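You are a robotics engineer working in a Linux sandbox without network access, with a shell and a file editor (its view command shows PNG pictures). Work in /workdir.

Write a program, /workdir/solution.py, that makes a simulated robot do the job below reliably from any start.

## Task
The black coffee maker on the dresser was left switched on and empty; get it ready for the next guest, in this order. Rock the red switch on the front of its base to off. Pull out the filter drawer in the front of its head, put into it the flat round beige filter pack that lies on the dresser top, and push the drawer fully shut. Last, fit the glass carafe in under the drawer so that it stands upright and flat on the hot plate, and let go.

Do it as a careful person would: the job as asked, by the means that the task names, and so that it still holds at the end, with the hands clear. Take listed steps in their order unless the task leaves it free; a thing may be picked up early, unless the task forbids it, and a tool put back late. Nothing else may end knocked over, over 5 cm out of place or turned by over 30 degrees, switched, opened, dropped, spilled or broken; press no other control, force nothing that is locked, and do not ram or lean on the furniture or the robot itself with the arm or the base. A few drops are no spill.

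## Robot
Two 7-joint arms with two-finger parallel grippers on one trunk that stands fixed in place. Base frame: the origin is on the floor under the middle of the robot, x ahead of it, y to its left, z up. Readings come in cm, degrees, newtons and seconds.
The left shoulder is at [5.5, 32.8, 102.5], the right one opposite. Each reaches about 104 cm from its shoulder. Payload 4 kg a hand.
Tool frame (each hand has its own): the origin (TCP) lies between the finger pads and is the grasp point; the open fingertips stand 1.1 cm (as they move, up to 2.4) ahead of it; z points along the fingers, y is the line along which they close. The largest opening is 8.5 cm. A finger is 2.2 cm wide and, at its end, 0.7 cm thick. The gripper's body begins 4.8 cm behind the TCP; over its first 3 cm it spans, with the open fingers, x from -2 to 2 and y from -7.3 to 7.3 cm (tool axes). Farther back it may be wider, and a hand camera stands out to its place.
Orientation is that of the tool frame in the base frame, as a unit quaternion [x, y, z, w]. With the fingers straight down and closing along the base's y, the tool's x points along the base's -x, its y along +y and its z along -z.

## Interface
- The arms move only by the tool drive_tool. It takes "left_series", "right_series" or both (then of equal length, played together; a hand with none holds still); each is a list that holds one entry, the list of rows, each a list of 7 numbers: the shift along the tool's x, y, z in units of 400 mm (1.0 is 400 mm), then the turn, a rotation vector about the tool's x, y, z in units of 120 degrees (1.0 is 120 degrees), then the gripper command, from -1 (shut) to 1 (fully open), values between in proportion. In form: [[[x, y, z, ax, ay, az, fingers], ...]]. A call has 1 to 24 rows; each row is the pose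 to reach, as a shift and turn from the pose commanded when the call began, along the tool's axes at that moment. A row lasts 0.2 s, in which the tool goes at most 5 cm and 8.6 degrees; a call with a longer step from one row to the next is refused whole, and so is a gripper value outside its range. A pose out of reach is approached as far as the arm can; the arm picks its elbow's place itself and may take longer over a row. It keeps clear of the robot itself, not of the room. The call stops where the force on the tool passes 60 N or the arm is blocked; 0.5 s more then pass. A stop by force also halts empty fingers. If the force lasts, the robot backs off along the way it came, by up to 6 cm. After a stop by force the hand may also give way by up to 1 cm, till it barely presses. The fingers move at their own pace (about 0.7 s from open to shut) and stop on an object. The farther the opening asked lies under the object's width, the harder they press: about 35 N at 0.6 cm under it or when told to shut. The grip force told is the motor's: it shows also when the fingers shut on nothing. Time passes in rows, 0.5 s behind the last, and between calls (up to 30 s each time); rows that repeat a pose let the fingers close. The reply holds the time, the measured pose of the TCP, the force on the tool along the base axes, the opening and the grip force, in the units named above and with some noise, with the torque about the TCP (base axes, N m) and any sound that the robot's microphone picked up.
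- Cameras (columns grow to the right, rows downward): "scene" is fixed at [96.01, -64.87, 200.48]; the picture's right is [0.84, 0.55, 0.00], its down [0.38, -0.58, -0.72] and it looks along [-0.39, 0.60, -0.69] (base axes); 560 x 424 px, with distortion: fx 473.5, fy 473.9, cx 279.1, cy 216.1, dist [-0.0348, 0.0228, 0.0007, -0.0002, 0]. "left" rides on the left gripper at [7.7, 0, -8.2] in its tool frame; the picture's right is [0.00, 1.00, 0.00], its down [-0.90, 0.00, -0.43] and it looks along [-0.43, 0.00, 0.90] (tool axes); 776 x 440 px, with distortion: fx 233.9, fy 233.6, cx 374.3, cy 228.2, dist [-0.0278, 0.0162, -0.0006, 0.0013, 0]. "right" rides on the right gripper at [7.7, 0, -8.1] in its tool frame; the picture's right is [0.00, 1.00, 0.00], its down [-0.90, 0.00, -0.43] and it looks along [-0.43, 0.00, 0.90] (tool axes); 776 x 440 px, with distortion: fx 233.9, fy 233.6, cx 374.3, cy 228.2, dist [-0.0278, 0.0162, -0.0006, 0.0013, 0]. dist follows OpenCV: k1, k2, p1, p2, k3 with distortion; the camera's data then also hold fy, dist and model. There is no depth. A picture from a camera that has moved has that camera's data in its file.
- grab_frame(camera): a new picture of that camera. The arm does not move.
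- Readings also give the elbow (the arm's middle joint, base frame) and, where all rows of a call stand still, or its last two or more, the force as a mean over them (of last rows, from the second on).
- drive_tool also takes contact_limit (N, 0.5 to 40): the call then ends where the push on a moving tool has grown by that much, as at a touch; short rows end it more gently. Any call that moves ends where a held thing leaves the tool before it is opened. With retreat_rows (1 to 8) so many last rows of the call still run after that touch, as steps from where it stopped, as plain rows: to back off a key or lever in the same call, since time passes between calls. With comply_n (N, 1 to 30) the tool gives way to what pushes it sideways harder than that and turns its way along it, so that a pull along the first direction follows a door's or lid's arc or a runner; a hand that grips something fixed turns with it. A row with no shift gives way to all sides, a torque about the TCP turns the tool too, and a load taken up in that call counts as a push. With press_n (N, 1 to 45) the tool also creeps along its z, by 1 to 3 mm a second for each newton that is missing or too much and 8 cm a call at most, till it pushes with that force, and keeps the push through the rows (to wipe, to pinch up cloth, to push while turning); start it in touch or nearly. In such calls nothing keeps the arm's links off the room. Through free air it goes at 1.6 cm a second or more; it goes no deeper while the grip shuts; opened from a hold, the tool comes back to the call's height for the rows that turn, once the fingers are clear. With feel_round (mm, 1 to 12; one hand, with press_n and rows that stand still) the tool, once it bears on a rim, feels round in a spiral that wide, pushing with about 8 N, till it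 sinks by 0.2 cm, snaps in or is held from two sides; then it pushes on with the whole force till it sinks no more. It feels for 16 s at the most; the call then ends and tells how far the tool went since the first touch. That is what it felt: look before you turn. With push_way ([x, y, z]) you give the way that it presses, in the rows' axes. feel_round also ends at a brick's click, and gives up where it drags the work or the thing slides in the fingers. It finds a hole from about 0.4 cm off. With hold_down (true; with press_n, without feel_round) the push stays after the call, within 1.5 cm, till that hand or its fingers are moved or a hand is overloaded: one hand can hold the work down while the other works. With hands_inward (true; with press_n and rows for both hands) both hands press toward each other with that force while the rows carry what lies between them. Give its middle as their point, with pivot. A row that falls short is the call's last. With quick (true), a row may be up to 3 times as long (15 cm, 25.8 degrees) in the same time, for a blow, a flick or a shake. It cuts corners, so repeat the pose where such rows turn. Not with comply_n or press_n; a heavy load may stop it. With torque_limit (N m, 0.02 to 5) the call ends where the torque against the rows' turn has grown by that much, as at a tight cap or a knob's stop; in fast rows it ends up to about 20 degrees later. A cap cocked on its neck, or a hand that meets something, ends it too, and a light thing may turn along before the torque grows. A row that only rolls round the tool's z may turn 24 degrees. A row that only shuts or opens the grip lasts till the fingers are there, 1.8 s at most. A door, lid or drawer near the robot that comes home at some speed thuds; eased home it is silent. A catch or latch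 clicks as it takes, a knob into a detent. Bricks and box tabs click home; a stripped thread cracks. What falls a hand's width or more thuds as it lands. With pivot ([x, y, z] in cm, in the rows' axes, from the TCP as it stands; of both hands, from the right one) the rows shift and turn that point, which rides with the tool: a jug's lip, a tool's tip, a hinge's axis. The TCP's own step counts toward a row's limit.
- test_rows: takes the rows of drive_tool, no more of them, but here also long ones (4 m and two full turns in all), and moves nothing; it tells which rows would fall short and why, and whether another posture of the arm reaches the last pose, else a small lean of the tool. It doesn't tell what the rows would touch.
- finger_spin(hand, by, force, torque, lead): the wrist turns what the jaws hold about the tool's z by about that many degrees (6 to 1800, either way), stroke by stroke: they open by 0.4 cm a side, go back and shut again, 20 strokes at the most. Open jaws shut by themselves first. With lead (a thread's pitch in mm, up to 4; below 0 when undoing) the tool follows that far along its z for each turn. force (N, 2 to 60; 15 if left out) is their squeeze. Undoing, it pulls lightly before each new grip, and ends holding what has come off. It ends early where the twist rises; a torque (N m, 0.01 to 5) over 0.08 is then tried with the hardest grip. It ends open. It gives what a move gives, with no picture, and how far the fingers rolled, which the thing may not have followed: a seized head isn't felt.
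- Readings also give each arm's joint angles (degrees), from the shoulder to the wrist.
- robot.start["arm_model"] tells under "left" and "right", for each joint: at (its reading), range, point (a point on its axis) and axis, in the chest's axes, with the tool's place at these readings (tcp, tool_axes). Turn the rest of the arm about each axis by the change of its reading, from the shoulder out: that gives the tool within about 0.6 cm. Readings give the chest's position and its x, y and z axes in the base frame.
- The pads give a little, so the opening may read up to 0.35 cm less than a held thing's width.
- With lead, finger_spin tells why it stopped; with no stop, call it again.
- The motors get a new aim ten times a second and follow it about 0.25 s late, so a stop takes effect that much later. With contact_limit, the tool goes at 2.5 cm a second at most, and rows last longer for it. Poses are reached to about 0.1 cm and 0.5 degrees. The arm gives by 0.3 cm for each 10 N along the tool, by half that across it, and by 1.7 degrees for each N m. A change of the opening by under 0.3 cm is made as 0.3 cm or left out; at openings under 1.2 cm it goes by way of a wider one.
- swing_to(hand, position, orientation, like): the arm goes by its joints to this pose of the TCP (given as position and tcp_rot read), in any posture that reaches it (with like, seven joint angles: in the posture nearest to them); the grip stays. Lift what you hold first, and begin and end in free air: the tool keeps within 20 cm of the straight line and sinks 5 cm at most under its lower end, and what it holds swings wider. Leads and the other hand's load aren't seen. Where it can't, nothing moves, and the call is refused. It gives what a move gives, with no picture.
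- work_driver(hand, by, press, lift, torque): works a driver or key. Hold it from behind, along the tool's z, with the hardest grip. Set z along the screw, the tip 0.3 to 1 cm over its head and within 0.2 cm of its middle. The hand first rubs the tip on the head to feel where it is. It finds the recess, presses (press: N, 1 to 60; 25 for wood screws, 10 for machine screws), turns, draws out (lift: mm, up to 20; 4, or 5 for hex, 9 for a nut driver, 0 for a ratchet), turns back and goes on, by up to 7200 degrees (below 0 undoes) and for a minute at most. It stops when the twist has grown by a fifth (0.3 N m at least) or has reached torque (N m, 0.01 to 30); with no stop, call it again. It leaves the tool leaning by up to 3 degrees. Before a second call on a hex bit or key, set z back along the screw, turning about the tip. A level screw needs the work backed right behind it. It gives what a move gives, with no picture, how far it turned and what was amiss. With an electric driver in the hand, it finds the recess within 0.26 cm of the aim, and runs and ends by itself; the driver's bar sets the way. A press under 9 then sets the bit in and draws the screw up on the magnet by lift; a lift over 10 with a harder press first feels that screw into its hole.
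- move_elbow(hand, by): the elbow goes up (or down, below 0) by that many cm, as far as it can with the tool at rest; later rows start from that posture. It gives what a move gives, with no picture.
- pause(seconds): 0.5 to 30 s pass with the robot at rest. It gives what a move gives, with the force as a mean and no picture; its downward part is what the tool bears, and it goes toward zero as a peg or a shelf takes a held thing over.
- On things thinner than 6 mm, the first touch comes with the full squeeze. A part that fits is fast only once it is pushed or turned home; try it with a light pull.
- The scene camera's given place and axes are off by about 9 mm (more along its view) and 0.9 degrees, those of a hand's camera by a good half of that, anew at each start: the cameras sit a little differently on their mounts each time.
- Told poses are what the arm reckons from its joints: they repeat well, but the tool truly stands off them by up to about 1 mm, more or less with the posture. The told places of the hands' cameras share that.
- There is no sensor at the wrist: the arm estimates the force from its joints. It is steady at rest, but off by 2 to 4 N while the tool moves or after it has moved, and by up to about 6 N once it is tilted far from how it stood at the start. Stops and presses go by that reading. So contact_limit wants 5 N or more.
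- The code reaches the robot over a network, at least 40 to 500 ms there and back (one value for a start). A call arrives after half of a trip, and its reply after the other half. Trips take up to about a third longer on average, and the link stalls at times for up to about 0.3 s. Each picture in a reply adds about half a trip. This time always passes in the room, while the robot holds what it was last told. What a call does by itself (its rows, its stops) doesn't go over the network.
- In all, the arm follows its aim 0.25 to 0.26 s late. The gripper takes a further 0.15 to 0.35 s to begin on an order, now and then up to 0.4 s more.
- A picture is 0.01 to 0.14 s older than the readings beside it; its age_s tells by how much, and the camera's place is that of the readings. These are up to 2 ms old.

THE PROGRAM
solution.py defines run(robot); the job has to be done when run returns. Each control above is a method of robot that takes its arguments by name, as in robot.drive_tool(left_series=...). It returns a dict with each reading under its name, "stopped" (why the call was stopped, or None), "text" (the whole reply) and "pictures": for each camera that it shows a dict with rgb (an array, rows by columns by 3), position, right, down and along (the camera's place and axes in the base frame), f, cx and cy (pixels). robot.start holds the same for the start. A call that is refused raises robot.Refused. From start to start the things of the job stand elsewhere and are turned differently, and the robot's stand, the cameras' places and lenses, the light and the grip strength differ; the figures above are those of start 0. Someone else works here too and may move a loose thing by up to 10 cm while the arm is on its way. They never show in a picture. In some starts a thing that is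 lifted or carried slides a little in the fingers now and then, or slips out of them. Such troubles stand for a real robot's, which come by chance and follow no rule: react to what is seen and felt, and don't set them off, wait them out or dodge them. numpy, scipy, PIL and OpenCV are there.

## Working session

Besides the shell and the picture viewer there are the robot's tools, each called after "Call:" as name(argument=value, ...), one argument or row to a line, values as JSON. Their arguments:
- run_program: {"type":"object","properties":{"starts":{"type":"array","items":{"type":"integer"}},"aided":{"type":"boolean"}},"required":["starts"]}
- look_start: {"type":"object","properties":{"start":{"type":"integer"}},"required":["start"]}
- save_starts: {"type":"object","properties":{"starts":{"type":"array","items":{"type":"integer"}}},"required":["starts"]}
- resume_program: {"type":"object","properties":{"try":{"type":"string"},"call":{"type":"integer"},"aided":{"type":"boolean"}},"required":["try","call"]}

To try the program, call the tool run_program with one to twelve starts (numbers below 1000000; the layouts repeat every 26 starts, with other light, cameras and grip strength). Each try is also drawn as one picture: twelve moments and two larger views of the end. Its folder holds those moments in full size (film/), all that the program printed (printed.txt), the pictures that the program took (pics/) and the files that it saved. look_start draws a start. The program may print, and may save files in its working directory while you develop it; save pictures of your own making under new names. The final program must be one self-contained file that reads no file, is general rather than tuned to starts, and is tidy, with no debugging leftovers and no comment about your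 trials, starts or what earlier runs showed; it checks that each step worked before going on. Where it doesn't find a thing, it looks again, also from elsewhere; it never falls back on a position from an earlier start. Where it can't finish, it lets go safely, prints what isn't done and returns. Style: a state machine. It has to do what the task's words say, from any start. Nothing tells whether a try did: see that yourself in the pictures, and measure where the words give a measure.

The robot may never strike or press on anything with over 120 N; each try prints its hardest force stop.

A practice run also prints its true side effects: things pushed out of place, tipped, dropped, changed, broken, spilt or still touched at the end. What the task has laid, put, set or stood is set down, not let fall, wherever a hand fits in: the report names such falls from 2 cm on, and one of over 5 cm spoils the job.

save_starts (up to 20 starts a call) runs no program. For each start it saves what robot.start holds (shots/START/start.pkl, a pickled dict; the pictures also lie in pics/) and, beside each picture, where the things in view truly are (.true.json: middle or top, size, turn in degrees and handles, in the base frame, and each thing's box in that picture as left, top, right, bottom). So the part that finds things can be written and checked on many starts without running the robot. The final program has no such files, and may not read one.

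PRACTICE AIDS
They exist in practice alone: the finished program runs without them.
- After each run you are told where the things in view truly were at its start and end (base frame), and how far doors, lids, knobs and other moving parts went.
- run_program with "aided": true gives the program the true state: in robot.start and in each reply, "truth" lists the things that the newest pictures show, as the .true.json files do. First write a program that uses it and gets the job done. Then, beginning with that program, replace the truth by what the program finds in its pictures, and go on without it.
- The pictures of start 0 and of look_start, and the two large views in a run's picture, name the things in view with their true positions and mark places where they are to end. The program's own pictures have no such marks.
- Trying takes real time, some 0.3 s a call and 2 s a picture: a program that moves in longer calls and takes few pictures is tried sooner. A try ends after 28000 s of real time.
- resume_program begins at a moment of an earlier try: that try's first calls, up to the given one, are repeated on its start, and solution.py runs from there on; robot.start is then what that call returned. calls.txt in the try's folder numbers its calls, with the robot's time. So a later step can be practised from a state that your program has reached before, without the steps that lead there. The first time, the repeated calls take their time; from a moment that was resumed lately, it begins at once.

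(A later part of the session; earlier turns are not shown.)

```bash
cd /workdir && sed -n 1,420p dev/p4_job.py
```

```text
# ---------------------------------------------------------------- the job

STAND_OFF = 6.0                         # the hand looks from this far back before it closes in
LEAST_CLEARANCE = 0.15
PACK_GAP, TAB_GAP, HANDLE_GAP = 2.0 * PACK_RADIUS, 7.0, 3.4
HANDLE_GRIP, BAR_GRIP, OVER_GLASS = (-HANDLE_REACH, 0.0, 5.8), (1.3 - HANDLE_REACH, 0.0, HANDLE_HEIGHT), 180
CARRY_LIFT, ENTRY_LIFT, ENTRY_X = 1.7, PLATE_TOP + 1.1, -14.5
ENTRY_STAGES = ENTRY_X, -11.0, -7.7, -4.0, 0.0
STROKE_CHANGES = (0.0, 0.0), (0.0, 0.25), (0.2, 0.25), (-0.2, 0.35), (0.1, 0.55)
SETBACKS_PER_STEP, MOST_STEPS = 6, 70
SWITCH, LOAD, SHUT, FIT = ("switch the coffee maker off", "put the filter pack into the drawer",
                           "shut the drawer", "stand the carafe on the hot plate")

Plan = collections.namedtuple("Plan", "score arm choice")


def lowest_corner(point, heading, pitch, gap):
    """The pose that brings the lower corner of the fingertips to a point."""
    return aim(point, (heading, pitch, 0.0), (-FINGER_HALF_WIDTH, 0.0, finger_tip(gap)))


def pack_grasp(pack, heading, pitch):
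    """The fingers on both ends of a diameter, their corners just over what the pack lies on."""
    return lowest_corner(pack.origin + 0.1 * UP + 0.35 * level(heading), heading, pitch, PACK_GAP)


def handle_grasp(carafe, slant, pitch):
    """The fingers on the upright bar of the handle, turned by slant from pointing at the glass.

    At the slant OVER_GLASS they reach over the glass and take the handle's top bar instead.
    """
    grip = BAR_GRIP if slant == OVER_GLASS else HANDLE_GRIP
    return aim(carafe.at(grip), (wrap(carafe.yaw + slant), pitch, 0.0), (0.0, 0.0, 1.1))


def load_balls(pose, centres, radius):
    """Balls round points of the room, as a load of the tool at this pose."""
    local = (np.atleast_2d(centres) - pose[:3]) @ axes(pose)
    return np.column_stack([local, np.full(len(local), radius)])


class Job:
    """The state machine. Each state is a method that checks its own result and returns the next state."""

    def __init__(self, robot):
        self.robot, self.sight = robot, Sight(robot)
        self.arms = [Arm(robot, name) for name in HANDS]
        self.arm = self.arms[0]                 # the one at work; the other rests
        self.ill_placed = set()                 # arms that get few views of the machine
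        self.rest_bodies, self.extra_weight = {}, 0.0
        self.held, self.pack_pitch = None, None
        self.setbacks = collections.Counter()
        self.to_do = [SWITCH, LOAD, SHUT, FIT]

    def run(self):
        state = self.unfold
        for _ in range(MOST_STEPS):
            try:
                state = state()
            except (Setback, self.robot.Refused) as trouble:
                print("%s: %s" % (state.__name__, trouble))
                self.setbacks[state.__name__] += 1
                self.attempt(self.let_go)
                if self.setbacks[state.__name__] > SETBACKS_PER_STEP:
                    break
                if self.setbacks[state.__name__] % 3 == 0 and state != self.unfold:
                    self.attempt(self.unwind)
            if state is None:
                break
        self.attempt(self.let_go)
        self.attempt(self.rest)
        print("Not done: " + "; ".join(self.to_do) if self.to_do else "The coffee maker is ready.")

    def attempt(self, action):
        try:
            action()
        except (Setback, self.robot.Refused) as trouble:
            print("%s: %s" % (action.__name__, trouble))

    def done(self, step):
        """Ticks a step off and returns the state for the next."""
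        self.to_do.remove(step)
        return self.next_step()

    def next_step(self):
        states = {SWITCH: self.switch_off, LOAD: self.load_pack, SHUT: self.shut_drawer, FIT: self.fit_carafe}
        return states[self.to_do[0]] if self.to_do else self.review

    # ------------------------------------------------------------ getting about

    def other(self, arm):
        return self.arms[1 - self.arms.index(arm)]

    def solids(self, out=None):
        sight = self.sight
        solids = collections.defaultdict(list)
        if sight.maker:
            solids.update(dresser=dresser_solids(sight.maker), room=room_solids(sight.maker),
                          base=base_solids(sight.maker), head=head_solids(sight.maker),
                          drawer=drawer_solids(sight.maker, sight.out if out is None else out))
        if sight.pack and self.held != "pack" and LOAD in self.to_do:
            solids.update(pack=pack_solids(sight.pack))
        if sight.carafe and self.held != "carafe":
            solids.update(glass=glass_solids(sight.carafe), handle=handle_solids(sight.carafe))
        return solids

    def only(self, *names):
        solids = self.solids()
        return [solid for name in names for solid in solids[name]]

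    def obstacles(self, arm, *left_out, out=None):
        """What an arm has to mind when its turn comes, but for the named solids."""
        other = self.other(arm)
        body = other.body() if arm is self.arm else self.rest_bodies[other.name]
        return [body] + [solid for name, solids in self.solids(out).items() if name not in left_out for solid in solids]

    def best(self, choices, rate, arms=None):
        """The arm and the choice that rate best, or None. rate gives a clearance and a penalty."""
        plans = []
        for arm, choice in itertools.product(arms or self.arms, choices):
            clearance, penalty = rate(arm, *choice)
            if clearance > LEAST_CLEARANCE:
                penalty += 0.4 * (arm is not self.arm) + 5.0 * (arm in self.ill_placed)
                plans.append(Plan(min(clearance, 1.5) - penalty, arm, choice))
        return max(plans, key=lambda plan: plan.score, default=None)

    def take_turn(self, plan, purpose):
        """Makes the plan's arm the working one and returns the plan's choice."""
        if plan is None:
            raise Setback("no hand has room to " + purpose)
        if plan.arm is not self.arm:
            self.rest()
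            self.arm = plan.arm
        self.calibrate()
        return plan.choice

    def travel(self, goal, gap=None):
        """Sets the fingers and goes to a pose through free air."""
        arm = self.arm
        if gap is not None and abs(gap - arm.opening) > 0.1:
            arm.grip(gap)
        arm.follow(arm.route(goal, self.obstacles(arm)))

    def carry(self, goal, solids, flat=False):
        """Goes to a pose with the load over the dresser's top all the way."""
        arm, maker = self.arm, self.sight.maker

        def over_top(poses):
            spots = maker.local(poses[:, :3] + axes(poses) @ arm.load[:, :3].mean(0))
            return (spots[:, 0] > -24.0) & (spots[:, 1] > -37.0)
        arm.follow(arm.route(goal, solids, flat, over_top), step=2.2, turn=5.5)

    def release(self, gap):
        self.arm.grip(gap)
        self.held, self.arm.load = None, NO_LOAD

    def rest_pose(self, arm):
        return np.r_[arm.shoulder + [40.0, 2.0 * arm.side, 44.0], -10.0 * arm.side, 25.0, 0.0]

    def rest(self):
        self.travel(self.rest_pose(self.arm))

    def unwind(self):
        """Brings the working arm back into the posture that it began with."""
        self.rest()
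        self.arm.swing(self.rest_pose(self.arm))

    def let_go(self):
        """Sets down what the hand holds, and draws the hand back from whatever it is at."""
        arm, sight = self.arm, self.sight
        if self.held and arm.gripping:
            self.attempt(self.set_carafe_aside if self.held == "carafe" else self.set_pack_aside)
        if self.held and arm.gripping:
            arm.feel(shifted(arm.pose, -25.0 * UP), step=0.5)
        close = self.held or arm.gripping or arm.clearance(arm.pose, self.obstacles(arm)) < 1.0
        if self.held == "carafe":
            x, y, z, turn = self.held_spot()
            sight.carafe = sight.maker.moved([x, y, PLATE_TOP if x > -5.0 and abs(y) < 5.0 else 0.0, turn])
        elif self.held == "pack":
            sight.pack = None
        self.release(arm.gap + 2.0 if arm.gripping else arm.opening)
        if close:
            arm.move(backed(arm.pose, STAND_OFF), step=1.5)

    # ------------------------------------------------------------ looking

    def look(self):
        self.sight.look(self.arm, self.held)

    def look_from(self, spots):
        """Looks from the first of these spots [x, y, z, turn, pitch] of the machine's frame that is free."""
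        maker, arm = self.sight.maker, self.arm
        for x, y, z, turn, pitch in spots:
            pose = np.r_[maker.at([x, y, z]), maker.yaw + turn, pitch, 0.0]
            if arm.clearance(pose, self.obstacles(arm)) > TRAVEL_MARGIN:
                self.travel(pose)
                self.look()
                break

    def calibrate(self):
        """Shows the machine to the working hand's camera from several sides, once, to learn how that camera sits."""
        arm, sight, back = self.arm, self.sight, -self.sight.out
        if arm.name in sight.calibrated:
            return
        if arm.opening < FULL_GAP:
            arm.grip(FULL_GAP)
        sight.survey = views = []
        try:
            for side in (arm.side, -arm.side):
                self.look_from([(back - 19, 13 * side, 27, -35 * side, 30), (back - 22, 6 * side, 27, -18 * side, 30),
                                (back - 26, 3 * side, 27, -8 * side, 30), (back - 22, -6 * side, 27, 5 * side, 20)])
            self.look_from([(back - 19, 0, 19, 0, 15), (back - 22, 0, 22, 0, 20)])
        finally:
            sight.survey = None
        if len(views) < 2 - (arm in self.ill_placed):
            self.ill_placed.add(arm)
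            raise Setback("the machine does not show well enough to the %s hand's camera" % arm.name)
        sight.calibrated.add(arm.name)

    def search(self, name):
        """Looks for a thing till it is seen: from over where it was, then from ever other places."""
        sight = self.sight
        places = [[(-24, y, 27, turn, 40), (-27, y, 30, turn, 30), (-27, y / 2, 30, turn / 2, 25)]
                  for y, turn in ((0, 0), (-16, 0), (12, -10), (-22, -20), (-12, 25), (8, 20))]
        known = sight.pack if name == "pack" else sight.carafe
        if known:
            x, y, _ = sight.maker.local(known.origin)
            places.insert(0, [(x - 10, y, 26, 0, 48), (x - 15, y, 28, 0, 40)])
        looks = [self.look] + [functools.partial(self.look_from, spots) for spots in places]
        for look in looks + [functools.partial(sight.look, self.other(self.arm)), sight.look]:
            look()
            if name in sight.seen:
                return
        raise Setback("the %s is not to be seen" % name)

    def close_in(self, name, choose, grasp, gap):
        """Comes up to a loose thing in stages, with a fresh look at each, and returns the choice of grasp."""
        sight, stage, only_hidden = self.sight, 0, False
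        for _ in range(12):
            if stage < 2:
                choice = choose()
            arm, thing = self.arm, getattr(sight, name)
            pose = grasp(thing, *choice[:2])
            high = backed(pose, STAND_OFF + 3.0)
            high[2] = max(high[2], sight.maker.origin[2] + 15.0)
            if stage == 0 and arm.clearance(high, self.obstacles(arm), gap=gap) > TRAVEL_MARGIN:
                self.travel(high, gap)
            elif stage < 2:
                stage = 1
                self.travel(backed(pose, STAND_OFF), gap)
            else:
                arm.go(backed(pose, 3.4), step=1.5)
            self.look()
            if name not in sight.seen and not only_hidden:
                if stage:
                    arm.go(backed(pose, STAND_OFF), step=1.5)
                self.search(name)
                stage, only_hidden = 0, math.dist(thing.origin, getattr(sight, name).origin) < 0.7
            elif stage and math.dist(grasp(getattr(sight, name), *choice[:2])[:3], pose[:3]) > 1.0:
                stage, only_hidden = 1, False
            elif stage == 2:
                return choice
            else:
                stage += 1
        raise Setback("the %s does not stay in one place" % name)

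    # ------------------------------------------------------------ states: the start

    def unfold(self):
        """Raises both hands to where they overlook the dresser."""
        for arm in self.arms:
            if arm.name not in self.rest_bodies:
                arm.drive([(arm.position + np.array([-6.0, 0.0, 11.0]) * share, arm.rotation)
                           for share in (0.25, 0.5, 0.75, 1.0)])
                arm.swing(self.rest_pose(arm))
                self.rest_bodies[arm.name] = arm.body()
        return self.find_maker

    def find_maker(self):
        for turn in (0.0, 55.0, -30.0):
            for arm in self.arms:
                if turn:
                    arm.go(self.rest_pose(arm) + [0.0, 0.0, 0.0, turn * arm.side, 0.0, 0.0])
                self.sight.look(arm)
                if turn:
                    arm.go(self.rest_pose(arm))
            if self.sight.maker:
                self.arm = min(self.arms, key=lambda arm: np.linalg.norm(self.sight.maker.origin - arm.shoulder))
                return self.find_things
        raise Setback("the coffee maker is not to be seen")

    def find_things(self):
        self.calibrate()
        for name in ("carafe", "pack"):
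            if name not in self.sight.found:
                self.search(name)
        return self.next_step()

    # ------------------------------------------------------------ states: the switch

    def rocker_stroke(self, turn, pitch, ahead=0.0, deeper=0.0):
        """From the stand-off onto the rocker's upper ledge, then down and out, which rocks its top forward."""
        maker = self.sight.maker
        x = -6.65 + ahead - 0.4 * abs(math.sin(math.radians(turn)))
        points = ((x, 3.0), (x, 2.1), (x - 0.35, 1.55 - deeper), (x - 1.3, 2.0))
        poses = [lowest_corner(maker.at([px, ROCKER[1], pz]), maker.yaw + turn, pitch, 0.0) for px, pz in points]
        return [backed(poses[0], STAND_OFF - 1.0)] + poses

    def plan_switch(self, *left_out):
        def rate(arm, turn, pitch):
            solids = self.obstacles(arm, "base", *left_out)
            return (arm.clearance(self.rocker_stroke(turn, pitch), solids, gap=0.0, touch=self.only("base")),
                    abs(turn) / 25.0 + abs(pitch - 30.0) / 15.0)
        return self.best(list(itertools.product(range(-50, 51, 10), (25, 30, 35))), rate)

    def switch_off(self):
        if self.plan_switch() is None:
            if self.plan_switch("pack"):
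                return self.shift_pack
            if self.plan_switch("pack", "glass", "handle"):
                return self.shift_carafe
        sight, tries = self.sight, self.setbacks["switch_off"]
        turn, pitch = self.take_turn(self.plan_switch(), "press the switch")
        self.look_from([(-17, -4, 15, turn, pitch)])
        choice = self.take_turn(self.plan_switch(), "press the switch")
        self.travel(self.rocker_stroke(*choice)[0], gap=0.0)
        self.look()
        if not tries or sight.lamp_on is not False:
            start, over, on, rocked, free = self.rocker_stroke(*choice, *STROKE_CHANGES[tries % len(STROKE_CHANGES)])
            self.arm.go(over, step=1.5)
            self.arm.go(on, rocked, step=0.2)
            self.arm.go(free, start, step=1.5)
            self.look()
        for spot in ((-19, 0, 19, 0, 25), (-20, 9, 20, -25, 30), (-20, -9, 20, 25, 30)):
            if sight.lamp_on is None:
                self.look_from([spot])
        if sight.lamp_on is not False:
            raise Setback("the lamp has not gone out")
        return self.done(SWITCH)

    # ------------------------------------------------------------ states: the drawer

    def tab_grasp(self, maker, out, pitch):
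        return aim(maker.at([TAB_FRONT + 1.9 - out, 0.0, TAB_HEIGHT]), (maker.yaw, pitch, 0.0),
                   (0.0, 0.0, finger_tip(TAB_WIDTH)))

    def slide_drawer(self, goal):
        """Takes the drawer by its tab and draws it to one of its stops, in stages, watching that the machine stays."""
        sight = self.sight

        def rate(arm, pitch):
            way = [self.tab_grasp(sight.maker, out, pitch) for out in (0.0, DRAWER_TRAVEL + STAND_OFF)]
            return arm.clearance(way, self.obstacles(arm, "drawer", "head"), gap=TAB_GAP), abs(pitch - 12.0) / 20.0
        pitch, = self.take_turn(self.best([(12,), (20,), (28,)], rate), "take the drawer's tab")
        arm = self.arm
        self.travel(self.tab_grasp(sight.maker, sight.out + STAND_OFF, pitch), TAB_GAP)
        self.look()
        stood = sight.maker
        arm.go(self.tab_grasp(stood, sight.out, pitch), step=1.5)
        arm.grip(0.0)
        if abs(arm.gap - TAB_WIDTH) > 0.6:
            raise Setback("the fingers missed the drawer's tab")
        stops, unloaded, slid = np.linspace(sight.out, goal + 0.35 if goal else -0.65, 4), arm.force[2], 0.0
        for before, out in zip(stops, stops[1:]):
            # The machine is light: weight on the tab keeps it from sliding, but too much would tip it forward.
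            weight = np.interp(out, (3.0, DRAWER_TRAVEL), (8.0, 3.0)) if out > before else 9.0
            arm.bear_along(self.tab_grasp(stood, out - slid, pitch), unloaded + weight + self.extra_weight)
            sight.out = float(np.clip(out, 0.0, DRAWER_TRAVEL))
            self.look()
            slid = stood.local(sight.maker.origin)[0]
            if abs(slid) > 1.5:
                arm.go(shifted(arm.pose, -slid * level(stood.yaw)), step=0.5)
                sight.maker, self.extra_weight = stood, min(self.extra_weight + 2.0, 6.0)
                raise Setback("the machine slides instead of its drawer")
        arm.grip(TAB_GAP)
        arm.move(self.tab_grasp(stood, goal + STAND_OFF, pitch))
        arm.trim()

    def open_drawer(self):
        self.slide_drawer(DRAWER_TRAVEL)
        self.look()
        if self.sight.out < DRAWER_TRAVEL - 0.5:
            raise Setback("the drawer is not fully out")
        return self.load_pack

    def shut_drawer(self):
        self.slide_drawer(0.0)
        side = self.arm.side
        self.look_from([(-15, 11 * way, 22, -45 * way, 30) for way in (side, -side)] + [(-17, 0, 24, 0, 30)])
        if self.sight.out > 0.3:
            raise Setback("the drawer is not fully shut")
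        return self.shift_pack if LOAD in self.to_do else self.done(SHUT)

    # ------------------------------------------------------------ states: the filter pack

    def drawer_entry(self, turn, pitch):
        """Along the drawer's diagonal, where the fingers have most room: over it, at its rim, deep, and deepest."""
        maker = self.sight.maker
        heading, lean = maker.yaw + turn, math.radians(pitch)
        room = DRAWER_HALF_WIDTH * math.sqrt(2.0) - PACK_RADIUS
        ahead = min(room - 0.85 - 2.0 * FINGER_HALF_WIDTH * math.sin(lean), 0.85)
        depth = min((ahead + room - 1.15) * math.tan(lean), 3.3)
        middle = maker.at([-max(self.sight.out, DRAWER_TRAVEL - 0.5), 0.0, DRAWER_RIM])
        return [lowest_corner(middle + along * level(heading) + rise * UP, heading, pitch - less, PACK_GAP)
                for along, rise, less in ((-1.5, 2.5, 7), (0.1, 0.0, 4), (ahead, 0.8 - depth, 1), (ahead, -depth, 0))]

    def plan_entry(self, arm):
        def rate(arm, turn, pitch):
            solids, way = self.obstacles(arm, "drawer", "head", "pack"), self.drawer_entry(turn, pitch)
            return arm.clearance(way, solids, gap=PACK_GAP, touch=self.only("head"), load=NO_LOAD), -pitch / 8.0
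        return self.best(list(itertools.product((-45, 45), range(30, 53))), rate, [arm])

    def plan_pack(self, *left_out, out=None):
        pack, maker = self.sight.pack, self.sight.maker
        entries = {arm: self.plan_entry(arm) for arm in self.arms}
        support = ("dresser",) if maker.local(pack.origin)[2] < 1.0 else ("dresser", "base", "head")

        def rate(arm, heading, pitch):
```

```bash
cd /workdir && sed -n 420,700p dev/p4_job.py
```

```text
        def rate(arm, heading, pitch):
            grasp = pack_grasp(pack, heading, pitch)
            way = [backed(grasp, STAND_OFF), grasp, shifted(grasp, 0.8 * UP)]
            solids = self.obstacles(arm, "pack", *support, *left_out, out=out)
            clearance = min(arm.clearance(way, solids, gap=FULL_GAP),
                            arm.clearance(grasp, [], gap=FULL_GAP, touch=self.only(*support)) + 1.0)
            penalty = abs(heading - bearing(pack.origin - arm.shoulder)) / 60.0 + (pitch - 30.0) / 15.0
            return clearance, penalty - (entries[arm].choice[1] / 8.0 if entries[arm] else 0.0)
        return self.best(list(itertools.product(maker.yaw + np.arange(-80, 81, 10), (30, 36, 44))), rate)

    def take_pack(self):
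        choice = self.close_in("pack", lambda: self.take_turn(self.plan_pack(), "take the pack"), pack_grasp, FULL_GAP)
        arm, pack = self.arm, self.sight.pack
        grasp = pack_grasp(pack, *choice)
        arm.go(shifted(grasp, 1.5 * UP - 0.5 * level(choice[0])), step=1.0)
        if arm.feel(shifted(grasp, 0.5 * UP)):
            raise Setback("a finger came down on the pack")
        arm.feel(shifted(grasp, -0.8 * UP), step=0.15)
        sinking = (finger_tip(PACK_GAP) - finger_tip(FULL_GAP)) * math.sin(math.radians(choice[1]))
        grasp[2] += np.clip(arm.position[2] + sinking - grasp[2], -0.4, 0.3)
        arm.go(grasp)
        arm.pinch(PACK_GAP + 0.6, PACK_GAP - 0.7)
        if not arm.gripping or abs(arm.gap - PACK_GAP) > 0.55:
            arm.grip(FULL_GAP)
            raise Setback("the fingers missed the pack")
        self.held, self.pack_pitch = "pack", choice[1]
        ring = [pack.at([0.0, 0.0, PACK_HEIGHT / 2.0]) + 2.8 * level(angle) for angle in range(0, 360, 30)]
        arm.load = load_balls(grasp, ring, 0.9)
        arm.go(shifted(grasp, 0.8 * UP), step=0.5)
        if not arm.gripping:
            raise Setback("the pack did not come up")

    def set_pack_aside(self):
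        """Lays the held pack on a free spot beside the drawer's way."""
        arm, maker = self.arm, self.sight.maker
        solids = self.obstacles(arm, "dresser", out=DRAWER_TRAVEL)

        def pose(x, y, turn):
            return pack_grasp(Place(maker.at([x, y, 0.0])), maker.yaw + turn, self.pack_pitch)

        def rate(arm, x, y, turn):
            way = [pose(x, y, turn), backed(pose(x, y, turn), STAND_OFF)]
            return arm.clearance(way, solids, gap=FULL_GAP) - 1.0, np.linalg.norm(way[0][:3] - arm.position) / 15.0
        plan = self.best(list(itertools.product((-14, -19), (11, 15, -11, -15), (-45, -20, 0, 20, 45))), rate, [arm])
        if plan is None:
            raise Setback("there is no free spot for the pack")
        spot = pose(*plan.choice)
        self.carry(shifted(spot, 0.8 * UP), self.obstacles(arm))
        arm.feel(spot)
        self.release(FULL_GAP)
        self.sight.pack = Place(maker.at([*plan.choice[:2], 0.0]))
        arm.go(backed(spot, STAND_OFF), step=1.5)
        self.look()

    def shift_pack(self):
        """Takes the pack from where it is in the way, or would be out of reach under the open drawer."""
        if self.sight.pack is None:
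            self.search("pack")
        if self.plan_pack() is None and self.plan_pack("glass", "handle"):
            return self.shift_carafe
        self.take_pack()
        self.set_pack_aside()
        return self.next_step()

    def pack_in_drawer(self):
        """Whether the pack lies in the drawer. If it is thought to, it has to show there."""
        sight = self.sight

        def off_floor():
            return np.abs(sight.maker.local(sight.pack.origin) - [-sight.out, 0.0, DRAWER_FLOOR])
        if sight.pack is None or (off_floor()[2] < 3.0 and "pack" not in sight.seen):
            self.search("pack")
        if off_floor()[2] < 3.0 and off_floor().max() > 2.0:
            sight.pack = None
            raise Setback("the pack lies askew in the drawer")
        return off_floor()[2] < 3.0

    def load_pack(self):
        sight = self.sight
        if not self.pack_in_drawer():
            if self.plan_pack(out=DRAWER_TRAVEL) is None:
                if self.plan_pack(out=0.0):
                    return self.shut_drawer if sight.out > 1.0 else self.shift_pack
                if self.plan_pack("glass", "handle", out=0.0):
                    return self.shift_carafe
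            if sight.out < DRAWER_TRAVEL - 0.5:
                return self.open_drawer
            self.take_pack()
            self.lower_pack()
            if not self.pack_in_drawer():
                raise Setback("the pack does not lie in the drawer")
        return self.done(LOAD)

    def lower_pack(self):
        arm, sight = self.arm, self.sight
        choice = self.take_turn(self.plan_entry(arm), "reach into the drawer")
        self.carry(self.drawer_entry(*choice)[0], self.obstacles(arm))
        self.look()
        over, rim, deep, deepest = self.drawer_entry(*choice)
        arm.go(rim, step=0.7)
        if arm.feel(deep, step=0.5) or arm.feel(deepest):
            arm.go(shifted(arm.pose, 0.15 * UP))
        if arm.position[2] > rim[2] - 0.6:
            arm.go(over, step=1.0)
            raise Setback("the pack does not go down into the drawer")
        self.release(arm.gap + 0.45)
        sight.pack = Place(sight.maker.at([-sight.out, 0.0, DRAWER_FLOOR]))
        arm.go(rim, over, step=1.0)
        self.look()

    # ------------------------------------------------------------ states: the carafe

    def plan_carafe(self, to_plate):
        """The grasp of the handle, and how the carafe is turned on the plate if it is to go there at once."""
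        carafe, maker, plans = self.sight.carafe, self.sight.maker, []
        for arm in self.arms:
            solids = self.obstacles(arm, "glass", "handle")

            def rate(arm, slant, pitch, turn):
                spots = (ENTRY_X, 0, CARRY_LIFT), (ENTRY_X, 0, ENTRY_LIFT), (0, 0, ENTRY_LIFT), (0, 0, PLATE_TOP)
                way = [handle_grasp(maker.moved([*spot, turn]), slant, pitch) for spot in spots]
                room = arm.clearance(way + [backed(way[-1], STAND_OFF)], solids, gap=HANDLE_GAP) if to_plate else 1.5
                return room, penalty + (turn / 90.0) ** 2
            grasps = list(itertools.product(range(-100, 101, 10), (14, 22, 32)))
            for slant, pitch in grasps + ([] if to_plate else [(OVER_GLASS, 40), (OVER_GLASS, 46)]):
                grasp = handle_grasp(carafe, slant, pitch)
                room = arm.clearance([backed(grasp, STAND_OFF), grasp], solids + glass_solids(carafe), gap=HANDLE_GAP)
                spare = arm.posture(shifted(grasp, CARRY_LIFT * UP)[None])[2][0]
                if min(room, spare) > LEAST_CLEARANCE and abs(wrap(grasp[3] - maker.yaw)) < 110.0:
                    penalty = (slant / 80.0) ** 2 + abs(pitch - 20.0) / 30.0 - min(room, 1.5) - min(spare / 5.0, 0.4)
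                    penalty += (wrap(grasp[3] - bearing(carafe.origin - arm.shoulder)) / 70.0) ** 2
                    turns = [turn for turn in range(-75, 76, 15) if abs(turn + slant) <= 60] if to_plate else [0]
                    plans.append(self.best([(slant, pitch, turn) for turn in turns], rate, [arm]))
        return max(filter(None, plans), key=lambda plan: plan.score, default=None)

    def take_carafe(self, to_plate):
        """Grips the handle and lifts the carafe just off the dresser; returns the turn planned for the plate."""
        choice = self.close_in("carafe", lambda: self.take_turn(self.plan_carafe(to_plate), "take the carafe"),
                               handle_grasp, HANDLE_GAP)
        arm, sight = self.arm, self.sight
        grasp = handle_grasp(sight.carafe, *choice[:2])
        arm.go(grasp, step=0.8)
        arm.grip(0.0)
        if not 0.7 < arm.gap < 1.8:
            arm.grip(HANDLE_GAP)
            raise Setback("the fingers missed the handle")
        self.held, sight.hang = "carafe", hang_of(sight.carafe, grasp)
        arm.go(shifted(grasp, (CARRY_LIFT if self.held_spot()[2] < 1.0 else ENTRY_LIFT - PLATE_TOP) * UP), step=0.5)
        self.draw_carafe_out()
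        return choice[2]

    def held_spot(self):
        """Where the held carafe is in the machine's frame: x, y, z and its turn."""
        maker, carafe = self.sight.maker, hanging(self.arm, self.sight.hang)
        return *maker.local(carafe.origin), wrap(carafe.yaw - maker.yaw)

    def held_at(self, *spot):
        """The hand's pose with the carafe, as it hangs now, upright at such a spot."""
        return holding(self.sight.maker.moved(spot), self.sight.hang)

    def watch_carafe(self):
        """Looks how the carafe hangs, so that the next moves make up for any slip."""
        self.look()
        if "carafe" not in self.sight.seen:
            raise Setback("the carafe does not show in the fingers")
        origin, _, _, above = self.sight.hang
        self.arm.load = np.array([[*origin + 6.0 * (above - origin), CARAFE_RADIUS]])

    def bring_carafe(self, *spots):
        """Moves the carafe gently from spot to spot, upright; tells whether it met something."""
        arm, way = self.arm, [self.held_at(*spot) for spot in spots]
        if arm.distances(way, self.obstacles(arm), load=NO_LOAD)[:, :-1].min() < 0.0:
            raise Setback("the carafe hangs too far askew in the fingers")
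        return arm.feel(*way, step=0.5)

    def draw_carafe_out(self):
        """Brings the held carafe upright and low over the dresser; from over the machine's base it goes forward."""
        x, y, z, _ = self.held_spot()
        if z > CARRY_LIFT + 0.3 and x > ENTRY_X + 1.0 and abs(y) < 10.0:
            self.arm.go(shifted(self.arm.pose, (ENTRY_X - x) * level(self.sight.maker.yaw)), step=1.0)
        self.watch_carafe()
        x, y, _, turn = self.held_spot()
        self.bring_carafe((x, y, CARRY_LIFT, turn))

    def carry_solids(self):
        """The obstacles for a carafe that is carried low: what lies on the dresser counts as tall."""
        solids = self.obstacles(self.arm, "dresser", "pack") + base_solids(self.sight.maker, 8.0)
        return solids + (pack_solids(self.sight.pack, 6.0) if LOAD in self.to_do and self.sight.pack else [])

    def set_carafe_down(self, x, y, z, turn):
        """Lowers the carafe till it stands at a spot, lets go of it and draws the hand back."""
        self.watch_carafe()
        self.bring_carafe((x, y, z + 0.7, turn), (x, y, z - 0.15, turn))
        x, y, _, turn = self.held_spot()
        self.release(HANDLE_GAP)
        self.sight.carafe = self.sight.maker.moved([x, y, z, turn])
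        self.arm.go(backed(self.arm.pose, STAND_OFF), step=1.2)
        self.look()

    def set_carafe_aside(self):
        """Stands the held carafe on a free spot, turned so that it is easy to take again."""
        self.draw_carafe_out()
        arm, solids, standing = self.arm, self.carry_solids(), self.obstacles(self.arm)

        def rate(arm, x, y, turn):
            pose = self.held_at(x, y, 0.0, turn)
            clearance = min(arm.clearance(shifted(pose, CARRY_LIFT * UP), solids) - 1.0,
                            arm.clearance([backed(pose, STAND_OFF), pose], standing, gap=HANDLE_GAP, load=NO_LOAD))
            return clearance, abs(turn) / 45.0 + np.linalg.norm(pose[:3] - arm.position) / 12.0
        spots = list(itertools.product((-4, -10, -16), (-30, -24, -18)))
        spots += [(ENTRY_X - 0.5, y) for y in (-8, 0) if self.to_do == [FIT]]
        plan = self.best([(*spot, turn) for spot in spots for turn in range(-135, 136, 15)], rate, [arm])
        if plan is None:
            raise Setback("there is no free spot for the carafe")
        x, y, turn = plan.choice
        self.carry(self.held_at(x, y, CARRY_LIFT, turn), solids, flat=True)
        self.set_carafe_down(x, y, 0.0, turn)

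    def shift_carafe(self):
        """Takes the carafe from where it is in the way, or turns its handle to where it can be held better."""
        self.take_carafe(to_plate=False)
        self.set_carafe_aside()
        return self.next_step()

    def carafe_on_plate(self):
        if "glass" not in self.sight.seen:
            self.search("glass")
        x, y, z = self.sight.maker.local(self.sight.carafe.origin)
        return math.hypot(x, y) < 0.9 and abs(z - PLATE_TOP) < 0.5

    def fit_carafe(self):
        if not self.carafe_on_plate():
            if self.plan_carafe(to_plate=True) is None:
                return self.shift_carafe
            turn = self.take_carafe(to_plate=True)
            self.carry(self.held_at(ENTRY_X, 0.0, CARRY_LIFT, turn), self.carry_solids(), flat=True)
            for before, x in zip(ENTRY_STAGES, ENTRY_STAGES[1:]):
                self.watch_carafe()
                if self.bring_carafe((before, 0.0, ENTRY_LIFT, turn), (x, 0.0, ENTRY_LIFT, turn)):
                    raise Setback("the carafe touches the machine")
            self.set_carafe_down(0.0, 0.0, PLATE_TOP, turn)
            if not self.carafe_on_plate():
                raise Setback("the carafe does not stand in the middle of the plate")
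        return self.done(FIT)

    # ------------------------------------------------------------ states: the end

    def review(self):
        """Looks from the front whether all still holds."""
        self.look_from([(-22, 0, 17, 0, 25), (-24, 0, 22, 0, 25)])
        undone = {SWITCH: self.sight.lamp_on, SHUT: self.sight.out > 0.3, FIT: not self.carafe_on_plate()}
        self.to_do = [step for step in undone if undone[step]]
        return self.next_step() if self.to_do else None


def run(robot):
    Job(robot).run()
```

```bash
cd /workdir && cat dev/p2_shapes.py dev/p3a_view.py dev/p3b_models.py
```

```text
# ---------------------------------------------------------------- the shapes of the things
# Coffee maker: origin on the dresser top under the hot plate's middle, x into the machine, y to its left.

PLATE_TOP, MAKER_TOP = 2.5, 21.6
ROCKER = np.array([-7.15, -4.0, 1.35])      # the middle of the switch's face
LAMP = np.array([-6.4, 0.0, 1.1])
TAB_FRONT, TAB_HEIGHT, TAB_WIDTH = -7.8, 17.2, 5.0
DRAWER_TRAVEL, DRAWER_FLOOR, DRAWER_RIM, DRAWER_HALF_WIDTH = 10.0, 14.7, 19.5, 4.7
PACK_RADIUS, PACK_HEIGHT = 3.55, 1.4
# Carafe: origin under its axis, x away from its handle.
CARAFE_RADIUS, CARAFE_HEIGHT, RIM_RADIUS = 5.05, 9.8, 4.1
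HANDLE_REACH, HANDLE_HEIGHT, HANDLE_RADIUS = 8.55, 9.0, 0.6
FRAME_POINTS = np.vstack([np.zeros(3), np.eye(3)])


def dresser_solids(maker):
    return [Solid(maker, (-31, -150, -115), (60, 200, 0))]


def room_solids(maker):
    """The zones beside and behind the machine where the television and other things stand, and the wall."""
    return [Solid(maker, (-5, 17, 0), (60, 200, 90)), Solid(maker, (-15, 40, 0), (60, 200, 4)),
            Solid(maker, (10, -45, 0), (60, 200, 12)), Solid(maker, (26, -150, 0), (60, 200, 120))]


def base_solids(maker, height=PLATE_TOP):
    return [Solid(maker, (-7.2, -6.5, 0), (14.7, 6.5, height))]


def head_solids(maker):
    return [Solid(maker, (5.4, -5.5, 0), (14.7, 5.5, 18.5)), Solid(maker, (-5.1, -6.2, 13.7), (7.3, 6.2, 20)),
            Solid(maker, (-5.8, -6.5, 19.8), (7.4, 6.5, MAKER_TOP))]


def drawer_solids(maker, out):
    return [Solid(maker, (-3.2 - out, -3.2, 14.4), (0, 3.2, DRAWER_RIM), 1.8),
            Solid(maker, (TAB_FRONT - out, -2.5, 16.8), (-out, 2.5, 17.6))]


def pack_solids(pack, height=PACK_HEIGHT):
    return [Solid(pack, (0, 0, 0), (0, 0, height), PACK_RADIUS + 0.2)]


def glass_solids(carafe):
    return [Solid(carafe, (0, 0, 0), (0, 0, 7.5), CARAFE_RADIUS), Solid(carafe, (0, 0, 0), (0, 0, CARAFE_HEIGHT), 4.5)]


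def handle_solids(carafe):
    return [Solid(carafe, (-HANDLE_REACH, 0, 2.2), (0, 0, HANDLE_HEIGHT + HANDLE_RADIUS), HANDLE_RADIUS)]


def hang_of(carafe, pose):
    """How a carafe hangs in a hand at this pose: its origin and the ends of its three axes, in the tool frame."""
    return (carafe.at(FRAME_POINTS) - pose[:3]) @ axes(pose)


def hanging(arm, hang):
    """The place of a carafe that hangs so in this arm's hand."""
    origin, ahead = arm.at(hang[:2])
    return Place(origin, bearing(ahead - origin))


def holding(carafe, hang):
    """The pose of the hand that brings a carafe that hangs so to this place, upright."""
    turn = carafe.axes @ (hang[1:] - hang[0])
    return pose_of(carafe.origin - turn @ hang[0], Rotation.from_matrix(turn))


# ---------------------------------------------------------------- pictures
# A thing is drawn as convex parts. Their outlines are laid over a picture and moved till they fit its edges.

# Weights for the change of red, green and blue on the way out of a part. FAINT takes any change, and a small one.
DARK, BLACK, RED = (1.0, 0.0, 0.0), (0.55, 0.0, 0.0), (-0.8, 0.8, 0.0)
BRIGHT, PALE, FAINT = (-0.33, -0.33, -0.33), (0.0, -0.5, -0.5), (0.0, 0.0, 0.0)
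CLEAR_EDGE = 0.16

Part = collections.namedtuple("Part", "corners colour layer")
Part.__doc__ = "No outline is looked for where colour is None, or under another part of the same or a higher layer."
Trace = collections.namedtuple("Trace", "blend ahead colours")
Trace.__doc__ = "Points of an outline, and points just ahead of them along it, as blends of the parts' corners."


def box(low, high, bevel=0.0):
    """The corners of a box with bevelled edges."""
    middle, half = np.add(high, low) / 2.0, np.abs(np.subtract(high, low)) / 2.0
    signs = np.array(list(itertools.product((-1, 1), repeat=3)))
    return middle + np.vstack([signs * (half - bevel * (1.0 - axis)) for axis in np.eye(3)[:3 if bevel else 1]])


def rings(*profile, count=36):
    """Points on level circles round the z axis, each given as (radius, height)."""
    angles = np.linspace(0.0, 2.0 * math.pi, count, endpoint=False)
    return np.vstack([np.column_stack([radius * np.cos(angles), radius * np.sin(angles), np.full(count, height)])
                      for radius, height in profile])


def rod(first, last, radius):
    """Points round both ends of a rod."""
    turn = Rotation.align_vectors([np.subtract(last, first)], [UP])[0]
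    return turn.apply(rings((radius, 0.0), (radius, math.dist(first, last)), count=12)) + first


def corners_of(parts):
    return np.vstack([part.corners for part in parts])


def posed(points, poses):
    """Points turned and shifted by one pose [x, y, z, yaw, pitch, roll], or by each of several."""
    poses = np.asarray(poses, float)
    turns = Rotation.from_euler("ZYX", poses[..., 3:6], degrees=True).as_matrix()
    return points @ np.swapaxes(turns, -1, -2) + poses[..., None, :3]


def placed(parts, frame, pose=np.zeros(6)):
    """The parts at a pose in a frame, which is a function from its own points to those of the room."""
    corners = np.split(frame(posed(corners_of(parts), pose)), np.cumsum([len(part.corners) for part in parts]))
    return [part._replace(corners=points) for part, points in zip(parts, corners)]


def grid(step, *ranges):
    """All poses within these ranges of their first numbers, at this step (one for all, or one each)."""
    ranges = list(ranges) + [(0.0, 0.0)] * (6 - len(ranges))
    lines = [np.arange(low, high + 1e-6, pace) for (low, high), pace in zip(ranges, np.resize(step, 6))]
    return np.stack(np.meshgrid(*lines), -1).reshape(-1, 6)


class View:
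    """A picture with its camera. The mount is how that camera truly sits: a shift and a turn in its own axes."""

    def __init__(self, picture, mount):
        self.rgb = cv2.GaussianBlur(picture["rgb"].astype(np.float32), (0, 0), 0.6)
        self.soft = cv2.GaussianBlur(self.rgb, (0, 0), 1.1)
        self.focal = np.array([picture["f"], picture.get("fy", picture["f"])])
        self.centre = np.array([picture["cx"], picture["cy"]])
        self.lens = np.array(picture.get("dist", np.zeros(5)), float)
        self.told = (np.array(picture["position"], float),
                     Rotation.from_matrix(np.column_stack([picture["right"], picture["down"], picture["along"]])))
        self.covered = np.zeros(self.rgb.shape[:2], np.uint8)
        self.seat(mount)

    def seat(self, mount):
        self.eye = self.told[0] + self.told[1].apply(mount[:3])
        self.axes = (self.told[1] * Rotation.from_rotvec(mount[3:], degrees=True)).as_matrix()

    def depth(self, points):
        return (points - self.eye) @ self.axes[:, 2]

    def project(self, points):
        seen = (points - self.eye) @ self.axes
        x, y = np.moveaxis(seen[..., :2] / np.maximum(seen[..., 2:], 0.05), -1, 0)
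        k1, k2, p1, p2, k3 = self.lens
        r2 = np.minimum(x * x + y * y, 4.5)
        gain = 1.0 + r2 * (k1 + r2 * (k2 + r2 * k3)) + 2.0 * np.clip(p1 * y + p2 * x, -0.02, 0.02)
        return np.stack([x * gain + p2 * r2, y * gain + p1 * r2], -1) * self.focal + self.centre

    def ray(self, pixel):
        flat = cv2.undistortPoints(((pixel - self.centre) / self.focal).reshape(1, 1, 2), np.eye(3), self.lens)
        way = self.axes @ np.r_[flat.ravel(), 1.0]
        return way / np.linalg.norm(way)

    def colours(self, pixels, soft=False):
        spots = np.zeros((pixels[..., 0].size // 1024 + 1, 1024, 2), np.float32)
        spots.ravel()[:pixels.size] = np.clip(pixels, -9.0, 9999.0).ravel()
        source = self.soft if soft else self.rgb
        found = cv2.remap(source, spots, None, cv2.INTER_LINEAR, borderMode=cv2.BORDER_REPLICATE)
        return found.reshape(-1, 3)[:pixels[..., 0].size].reshape(*pixels.shape[:-1], 3)

    def free(self, pixels):
        """Which pixels lie in the picture and are not covered."""
        size = np.array(self.covered.shape[::-1])
        inner = np.clip(pixels, 2, size - 3)
        return np.all(inner == pixels, -1) & (self.covered[inner[..., 1].astype(int), inner[..., 0].astype(int)] == 0)

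    def cover(self, parts, margin=2):
        """Marks the pixels of these parts as covered."""
        for part in parts:
            outline = cv2.convexHull(np.clip(self.project(part.corners), -3000, 3000).round().astype(np.int32))
            cv2.fillConvexPoly(self.covered, outline, 1)
            cv2.polylines(self.covered, [outline], True, 1, 2 * margin + 1)

    def trace(self, parts, spacing, solids):
        """The outline of the parts as far as it shows past each other, the solids and what is covered."""
        corners = corners_of(parts)
        pixels = np.clip(self.project(corners), -3000, 3000).astype(np.float32)
        starts = np.cumsum([0] + [len(part.corners) for part in parts])
        hulls = [first + cv2.convexHull(pixels[first:last], returnPoints=False).ravel()
                 for first, last in zip(starts, starts[1:])]
        rows = [np.zeros((0, 7))]
        for index, (part, hull) in enumerate(zip(parts, hulls)):
            if part.colour is not None and self.depth(part.corners).min() > 1.5:
                following = np.roll(hull, -1)
                run = np.r_[0.0, np.cumsum(np.linalg.norm(pixels[following] - pixels[hull], axis=1))]
                marks = np.interp(np.arange(spacing / 2.0, run[-1], spacing), run, range(len(run)))
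                side, kind = marks.astype(int), np.tile([index, *part.colour], (len(marks), 1))
                rows.append(np.column_stack([hull[side], following[side], marks - side, kind]))
        rows = np.vstack(rows)
        first, last, owner = rows[:, [0, 1, 3]].astype(int).T
        step = np.eye(len(corners))[last] - np.eye(len(corners))[first]
        blend = np.eye(len(corners))[first] + rows[:, 2:3] * step
        spots, layers = self.project(blend @ corners), np.array([part.layer for part in parts])[owner]
        shows = self.free(spots)
        for index, (part, hull) in enumerate(zip(parts, hulls)):
            sides = np.roll(pixels[hull], -1, 0) - pixels[hull]
            outward = sides[:, ::-1] * [1.0, -1.0] / np.maximum(np.linalg.norm(sides, axis=1), 1e-6)[:, None]
            under = (spots @ outward.T - np.sum(pixels[hull] * outward, 1)).max(1) < 1.5
            shows &= ~(under & (owner != index) & (layers <= part.layer))
        for solid in solids:
            shows &= ~solid.hides(blend @ corners, self.eye)
        return Trace(blend[shows], (blend + 0.02 * step)[shows], rows[shows, 4:])

    def across(self, points, ahead):
        """The pixels of an outline's points, and the ways out of it there."""
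        pixels = self.project(points)
        along = self.project(ahead) - pixels
        return pixels, along[..., ::-1] * [1.0, -1.0] / (np.linalg.norm(along, axis=-1, keepdims=True) + 1e-12)

    @staticmethod
    def contrast(inside, outside, colours, faint_gain=1.0):
        change = outside - inside
        return np.where(colours.any(-1), np.sum(change * colours, -1), faint_gain * np.sqrt(np.mean(change ** 2, -1)))

    def support(self, points, ahead, colours, slack):
        """For each point of outlines that may be off by slack (cm), how clear an edge it has; 0 if it doesn't show."""
        pixels, outward = self.across(points, ahead)
        out = outward * np.clip(slack * self.focal[0] / np.maximum(self.depth(points), 1.0), 1.5, 12.0)[..., None]
        on = out[..., ::-1] * [1.0, -1.0]
        inside, outside, before, after = (self.colours(pixels + way, soft=True) for way in (-out, out, -on, on))
        scale = 2.0 * CLEAR_EDGE * ((inside + outside).mean(-1) / 2.0 + 25.0)
        across, along = self.contrast(inside, outside, colours), self.contrast(before, after, np.array(FAINT))
        return (np.tanh(across / scale) - 0.7 * np.tanh(along / scale)) * self.free(pixels)

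    def search(self, parts, frame, poses, slack, solids=()):
        """The best of these poses and its score. They must be alike enough for the parts to show one outline."""
        trace, corners = self.trace(placed(parts, frame, poses[len(poses) // 2]), 7.0, solids), corners_of(parts)
        pick = slice(None, None, len(trace.blend) // 120 + 1)
        points, ahead = (frame(posed(blend[pick] @ corners, poses)) for blend in trace[:2])
        scores = self.support(points, ahead, trace.colours[pick], slack).sum(1) / (points.shape[1] + 8.0)
        return poses[np.argmax(scores)], scores.max()

    def match(self, points, ahead, colours, reach):
        """Looks across an outline for edges; returns their pixels, the ways out, and how clear they are."""
        pixels, outward = self.across(points, ahead)
        offsets = np.arange(-reach - 1.5, reach + 1.6, 0.5)
        profile = self.colours(pixels[:, None] + offsets[:, None] * outward[:, None])
        slope = self.contrast(profile[:, :-4], profile[:, 4:], colours[:, None], faint_gain=2.0)
        before, here, after = slope[:, :-2], slope[:, 1:-1], slope[:, 2:]
        clear = np.where((here >= before) & (here > after), here / (profile[:, 3:-3].mean(-1) + 25.0), 0.0)
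        nearness = 1.0 / (1.0 + (offsets[3:-3] / reach) ** 2)
        pick = np.arange(len(pixels)), np.argmax(np.sqrt(np.maximum(clear, 0.0)) * nearness, 1)
        bend = np.maximum(2.0 * here[pick] - before[pick] - after[pick], 1e-6)
        offset = offsets[3:-3][pick[1]] + 0.25 * np.clip((after[pick] - before[pick]) / bend, -1.0, 1.0)
        return pixels + offset[:, None] * outward, outward, np.clip(clear[pick] / CLEAR_EDGE, 0.0, 1.0)


def fit(models, start, spread, reaches, solids=(), spacing=5.0):
    """Adjusts numbers, from a start that is good to about spread, till outlines lie on the pictures' edges.

    Each model is a view and a function that makes its parts from the numbers. Returns the numbers
    and, for each point of the outlines, how well it lies on an edge (0 to 1).
    """
    start, spread = np.array(start, float), np.array(spread, float)
    steps = np.diag(spread)[spread > 0.0]
    change = np.zeros(len(steps))
    for reach in reaches:
        numbers, blocks = start + change @ steps, []
        for view, make in models:
            parts = make(numbers)
            trace, corners = view.trace(parts, spacing, solids), corners_of(parts)
            found, outward, clear = view.match(trace.blend @ corners, trace.ahead @ corners, trace.colours, reach)
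            misses = [np.sum((view.project(trace.blend @ corners_of(make(numbers + nudge))) - found) * outward, 1)
                      for nudge in [*(0.01 * steps), 0.0]]
            blocks.append(np.column_stack([clear, misses[-1], *[(miss - misses[-1]) / 0.01 for miss in misses[:-1]]]))
        blocks = np.vstack(blocks)
        clear, slopes, before = blocks[:, 0] ** 2, blocks[:, 2:], change
        for tolerance in np.geomspace(reach, 0.3 * reach, 6):
            misses = blocks[:, 1] + slopes @ (change - before)
            weighed = slopes.T * clear / (1.0 + (misses / tolerance) ** 2) ** 2 / (2.0 + 0.5 * reach)
            firmness = weighed @ slopes + np.eye(len(steps))
            change = change - np.linalg.solve(firmness, weighed @ misses + change)
    return start + change @ steps, clear * np.exp(-(misses / 1.2) ** 2)


# ---------------------------------------------------------------- how the things look

def finger_parts(gap):
    """The light upper faces of the fingers, in the tool frame."""
    tip, half = finger_tip(gap), gap / 2.0
    return [Part(box((1.17, side * (half + 0.14), tip - 3.79), (1.17, side * (half + 0.65), tip - 0.34)), BRIGHT, 0)
            for side in (-1, 1)]


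def hand_parts(gap):
    """All of the hand that its camera sees."""
    tip, half = finger_tip(gap), gap / 2.0
    shapes = [box((-3, -4, -7), (3, 4, -4.9))]
    for side in (-1, 1):
        shapes += [box((-1.1, side * half, tip - 3.9), (1.1, side * (half + 1.2), tip - 0.1)),
                   np.vstack([box((-1.7, side * (half - 0.1), tip - 5.5), (1.7, side * (half + 2.8), tip - 4.0)),
                              box((-2, side * 0.3, -8), (2, side * 7.5, -8))])]
    return [Part(corners, None, 0) for corners in shapes]


BODY_PARTS = [
    Part(np.vstack([box((-6.6, -6.05, 0), (14.5, 6.05, 0)), box((-5.9, -6.25, 1.85), (14.5, 6.25, 1.85))]), DARK, 0),
    Part(box((5.9, -5.92, 1), (7.7, 5.92, 20), 0.2), DARK, 0),
    Part(box((7.7, -5.6, 2), (14.3, 5.6, 18.4)), None, 0),
    Part(box((-4.8, 5.32, 13.83), (6, 6.06, 20), 0.2), DARK, 0),
    Part(box((-4.8, -6.06, 13.83), (6, -5.32, 20), 0.2), DARK, 0),
    Part(box((-5.56, -6.19, 20.04), (7.09, 6.19, 21.57), 0.34), DARK, 0),
    Part(box((-5.69, -6.37, 20.77), (7.3, 6.37, 21.07)), None, 0),
    Part(box((-5.69, -6.37, 20.77), (-5.49, 6.37, 21.07)), BRIGHT, 1),
    Part(box((-7.06, -5.06, 0.56), (-6.3, -2.89, 1.9)), RED, 1)]
DRAWER_PARTS = [
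    Part(np.vstack([rings((2.1, 14.45), (2.3, 19.37), count=12) + corner
                    for corner in box((-2.62, -2.9, 0), (2.62, 2.9, 0))[::2]]), DARK, 0),
    Part(box((-7.75, -2.43, 16.77), (0, 2.43, 17.59), 0.2), DARK, 0)]
PACK_PARTS = [Part(rings((3.78, 0.74), (2.4, PACK_HEIGHT)), PALE, 0)]
GLASS_PARTS = [Part(rings((3.97, 0.0), (4.55, 0.68), (5.1, 1.92), (5.05, 5.9), (4.65, 7.76)), FAINT, 0),
               Part(rings((4.65, 7.76), (4.16, 9.7)), FAINT, 1), Part(rings((4.14, 9.76)), FAINT, 2)]
HANDLE_LINE = [(-4.27, 0, 9.03), (-7.55, 0, 8.87), (-8.56, 0, 7.89), (-8.3, 0, 2.54)]
HANDLE_PARTS = [Part(rod(first, last, 0.57), BLACK, 3) for first, last in zip(HANDLE_LINE, HANDLE_LINE[1:])]
CARAFE_PARTS = GLASS_PARTS + HANDLE_PARTS


def maker_parts(out):
    return BODY_PARTS + [part._replace(corners=part.corners - [out, 0.0, 0.0]) for part in DRAWER_PARTS]


def arcs(*rows):
    """Points, points just ahead of them and colours on level arcs round -x: (radius, height, half angle, colour)."""
    pieces = []
    for radius, height, half, colour in rows:
        angles = np.radians(180.0 - np.arange(7.5 - half, half, 15.0))
        pieces.append(np.hstack([np.column_stack([radius * np.cos(at), radius * np.sin(at), np.full(len(at), height)])
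                                 for at in (angles, angles - 0.01)] + [np.tile(colour, (len(angles), 1))]))
    return np.split(np.vstack(pieces), 3, axis=1)


PACK_ARCS = arcs((3.78, 0.74, 180, PALE))
CARAFE_ARCS = arcs((4.14, 9.76, 180, FAINT), (4.65, 7.76, 75, FAINT), (5.0, 1.7, 90, PALE))
```

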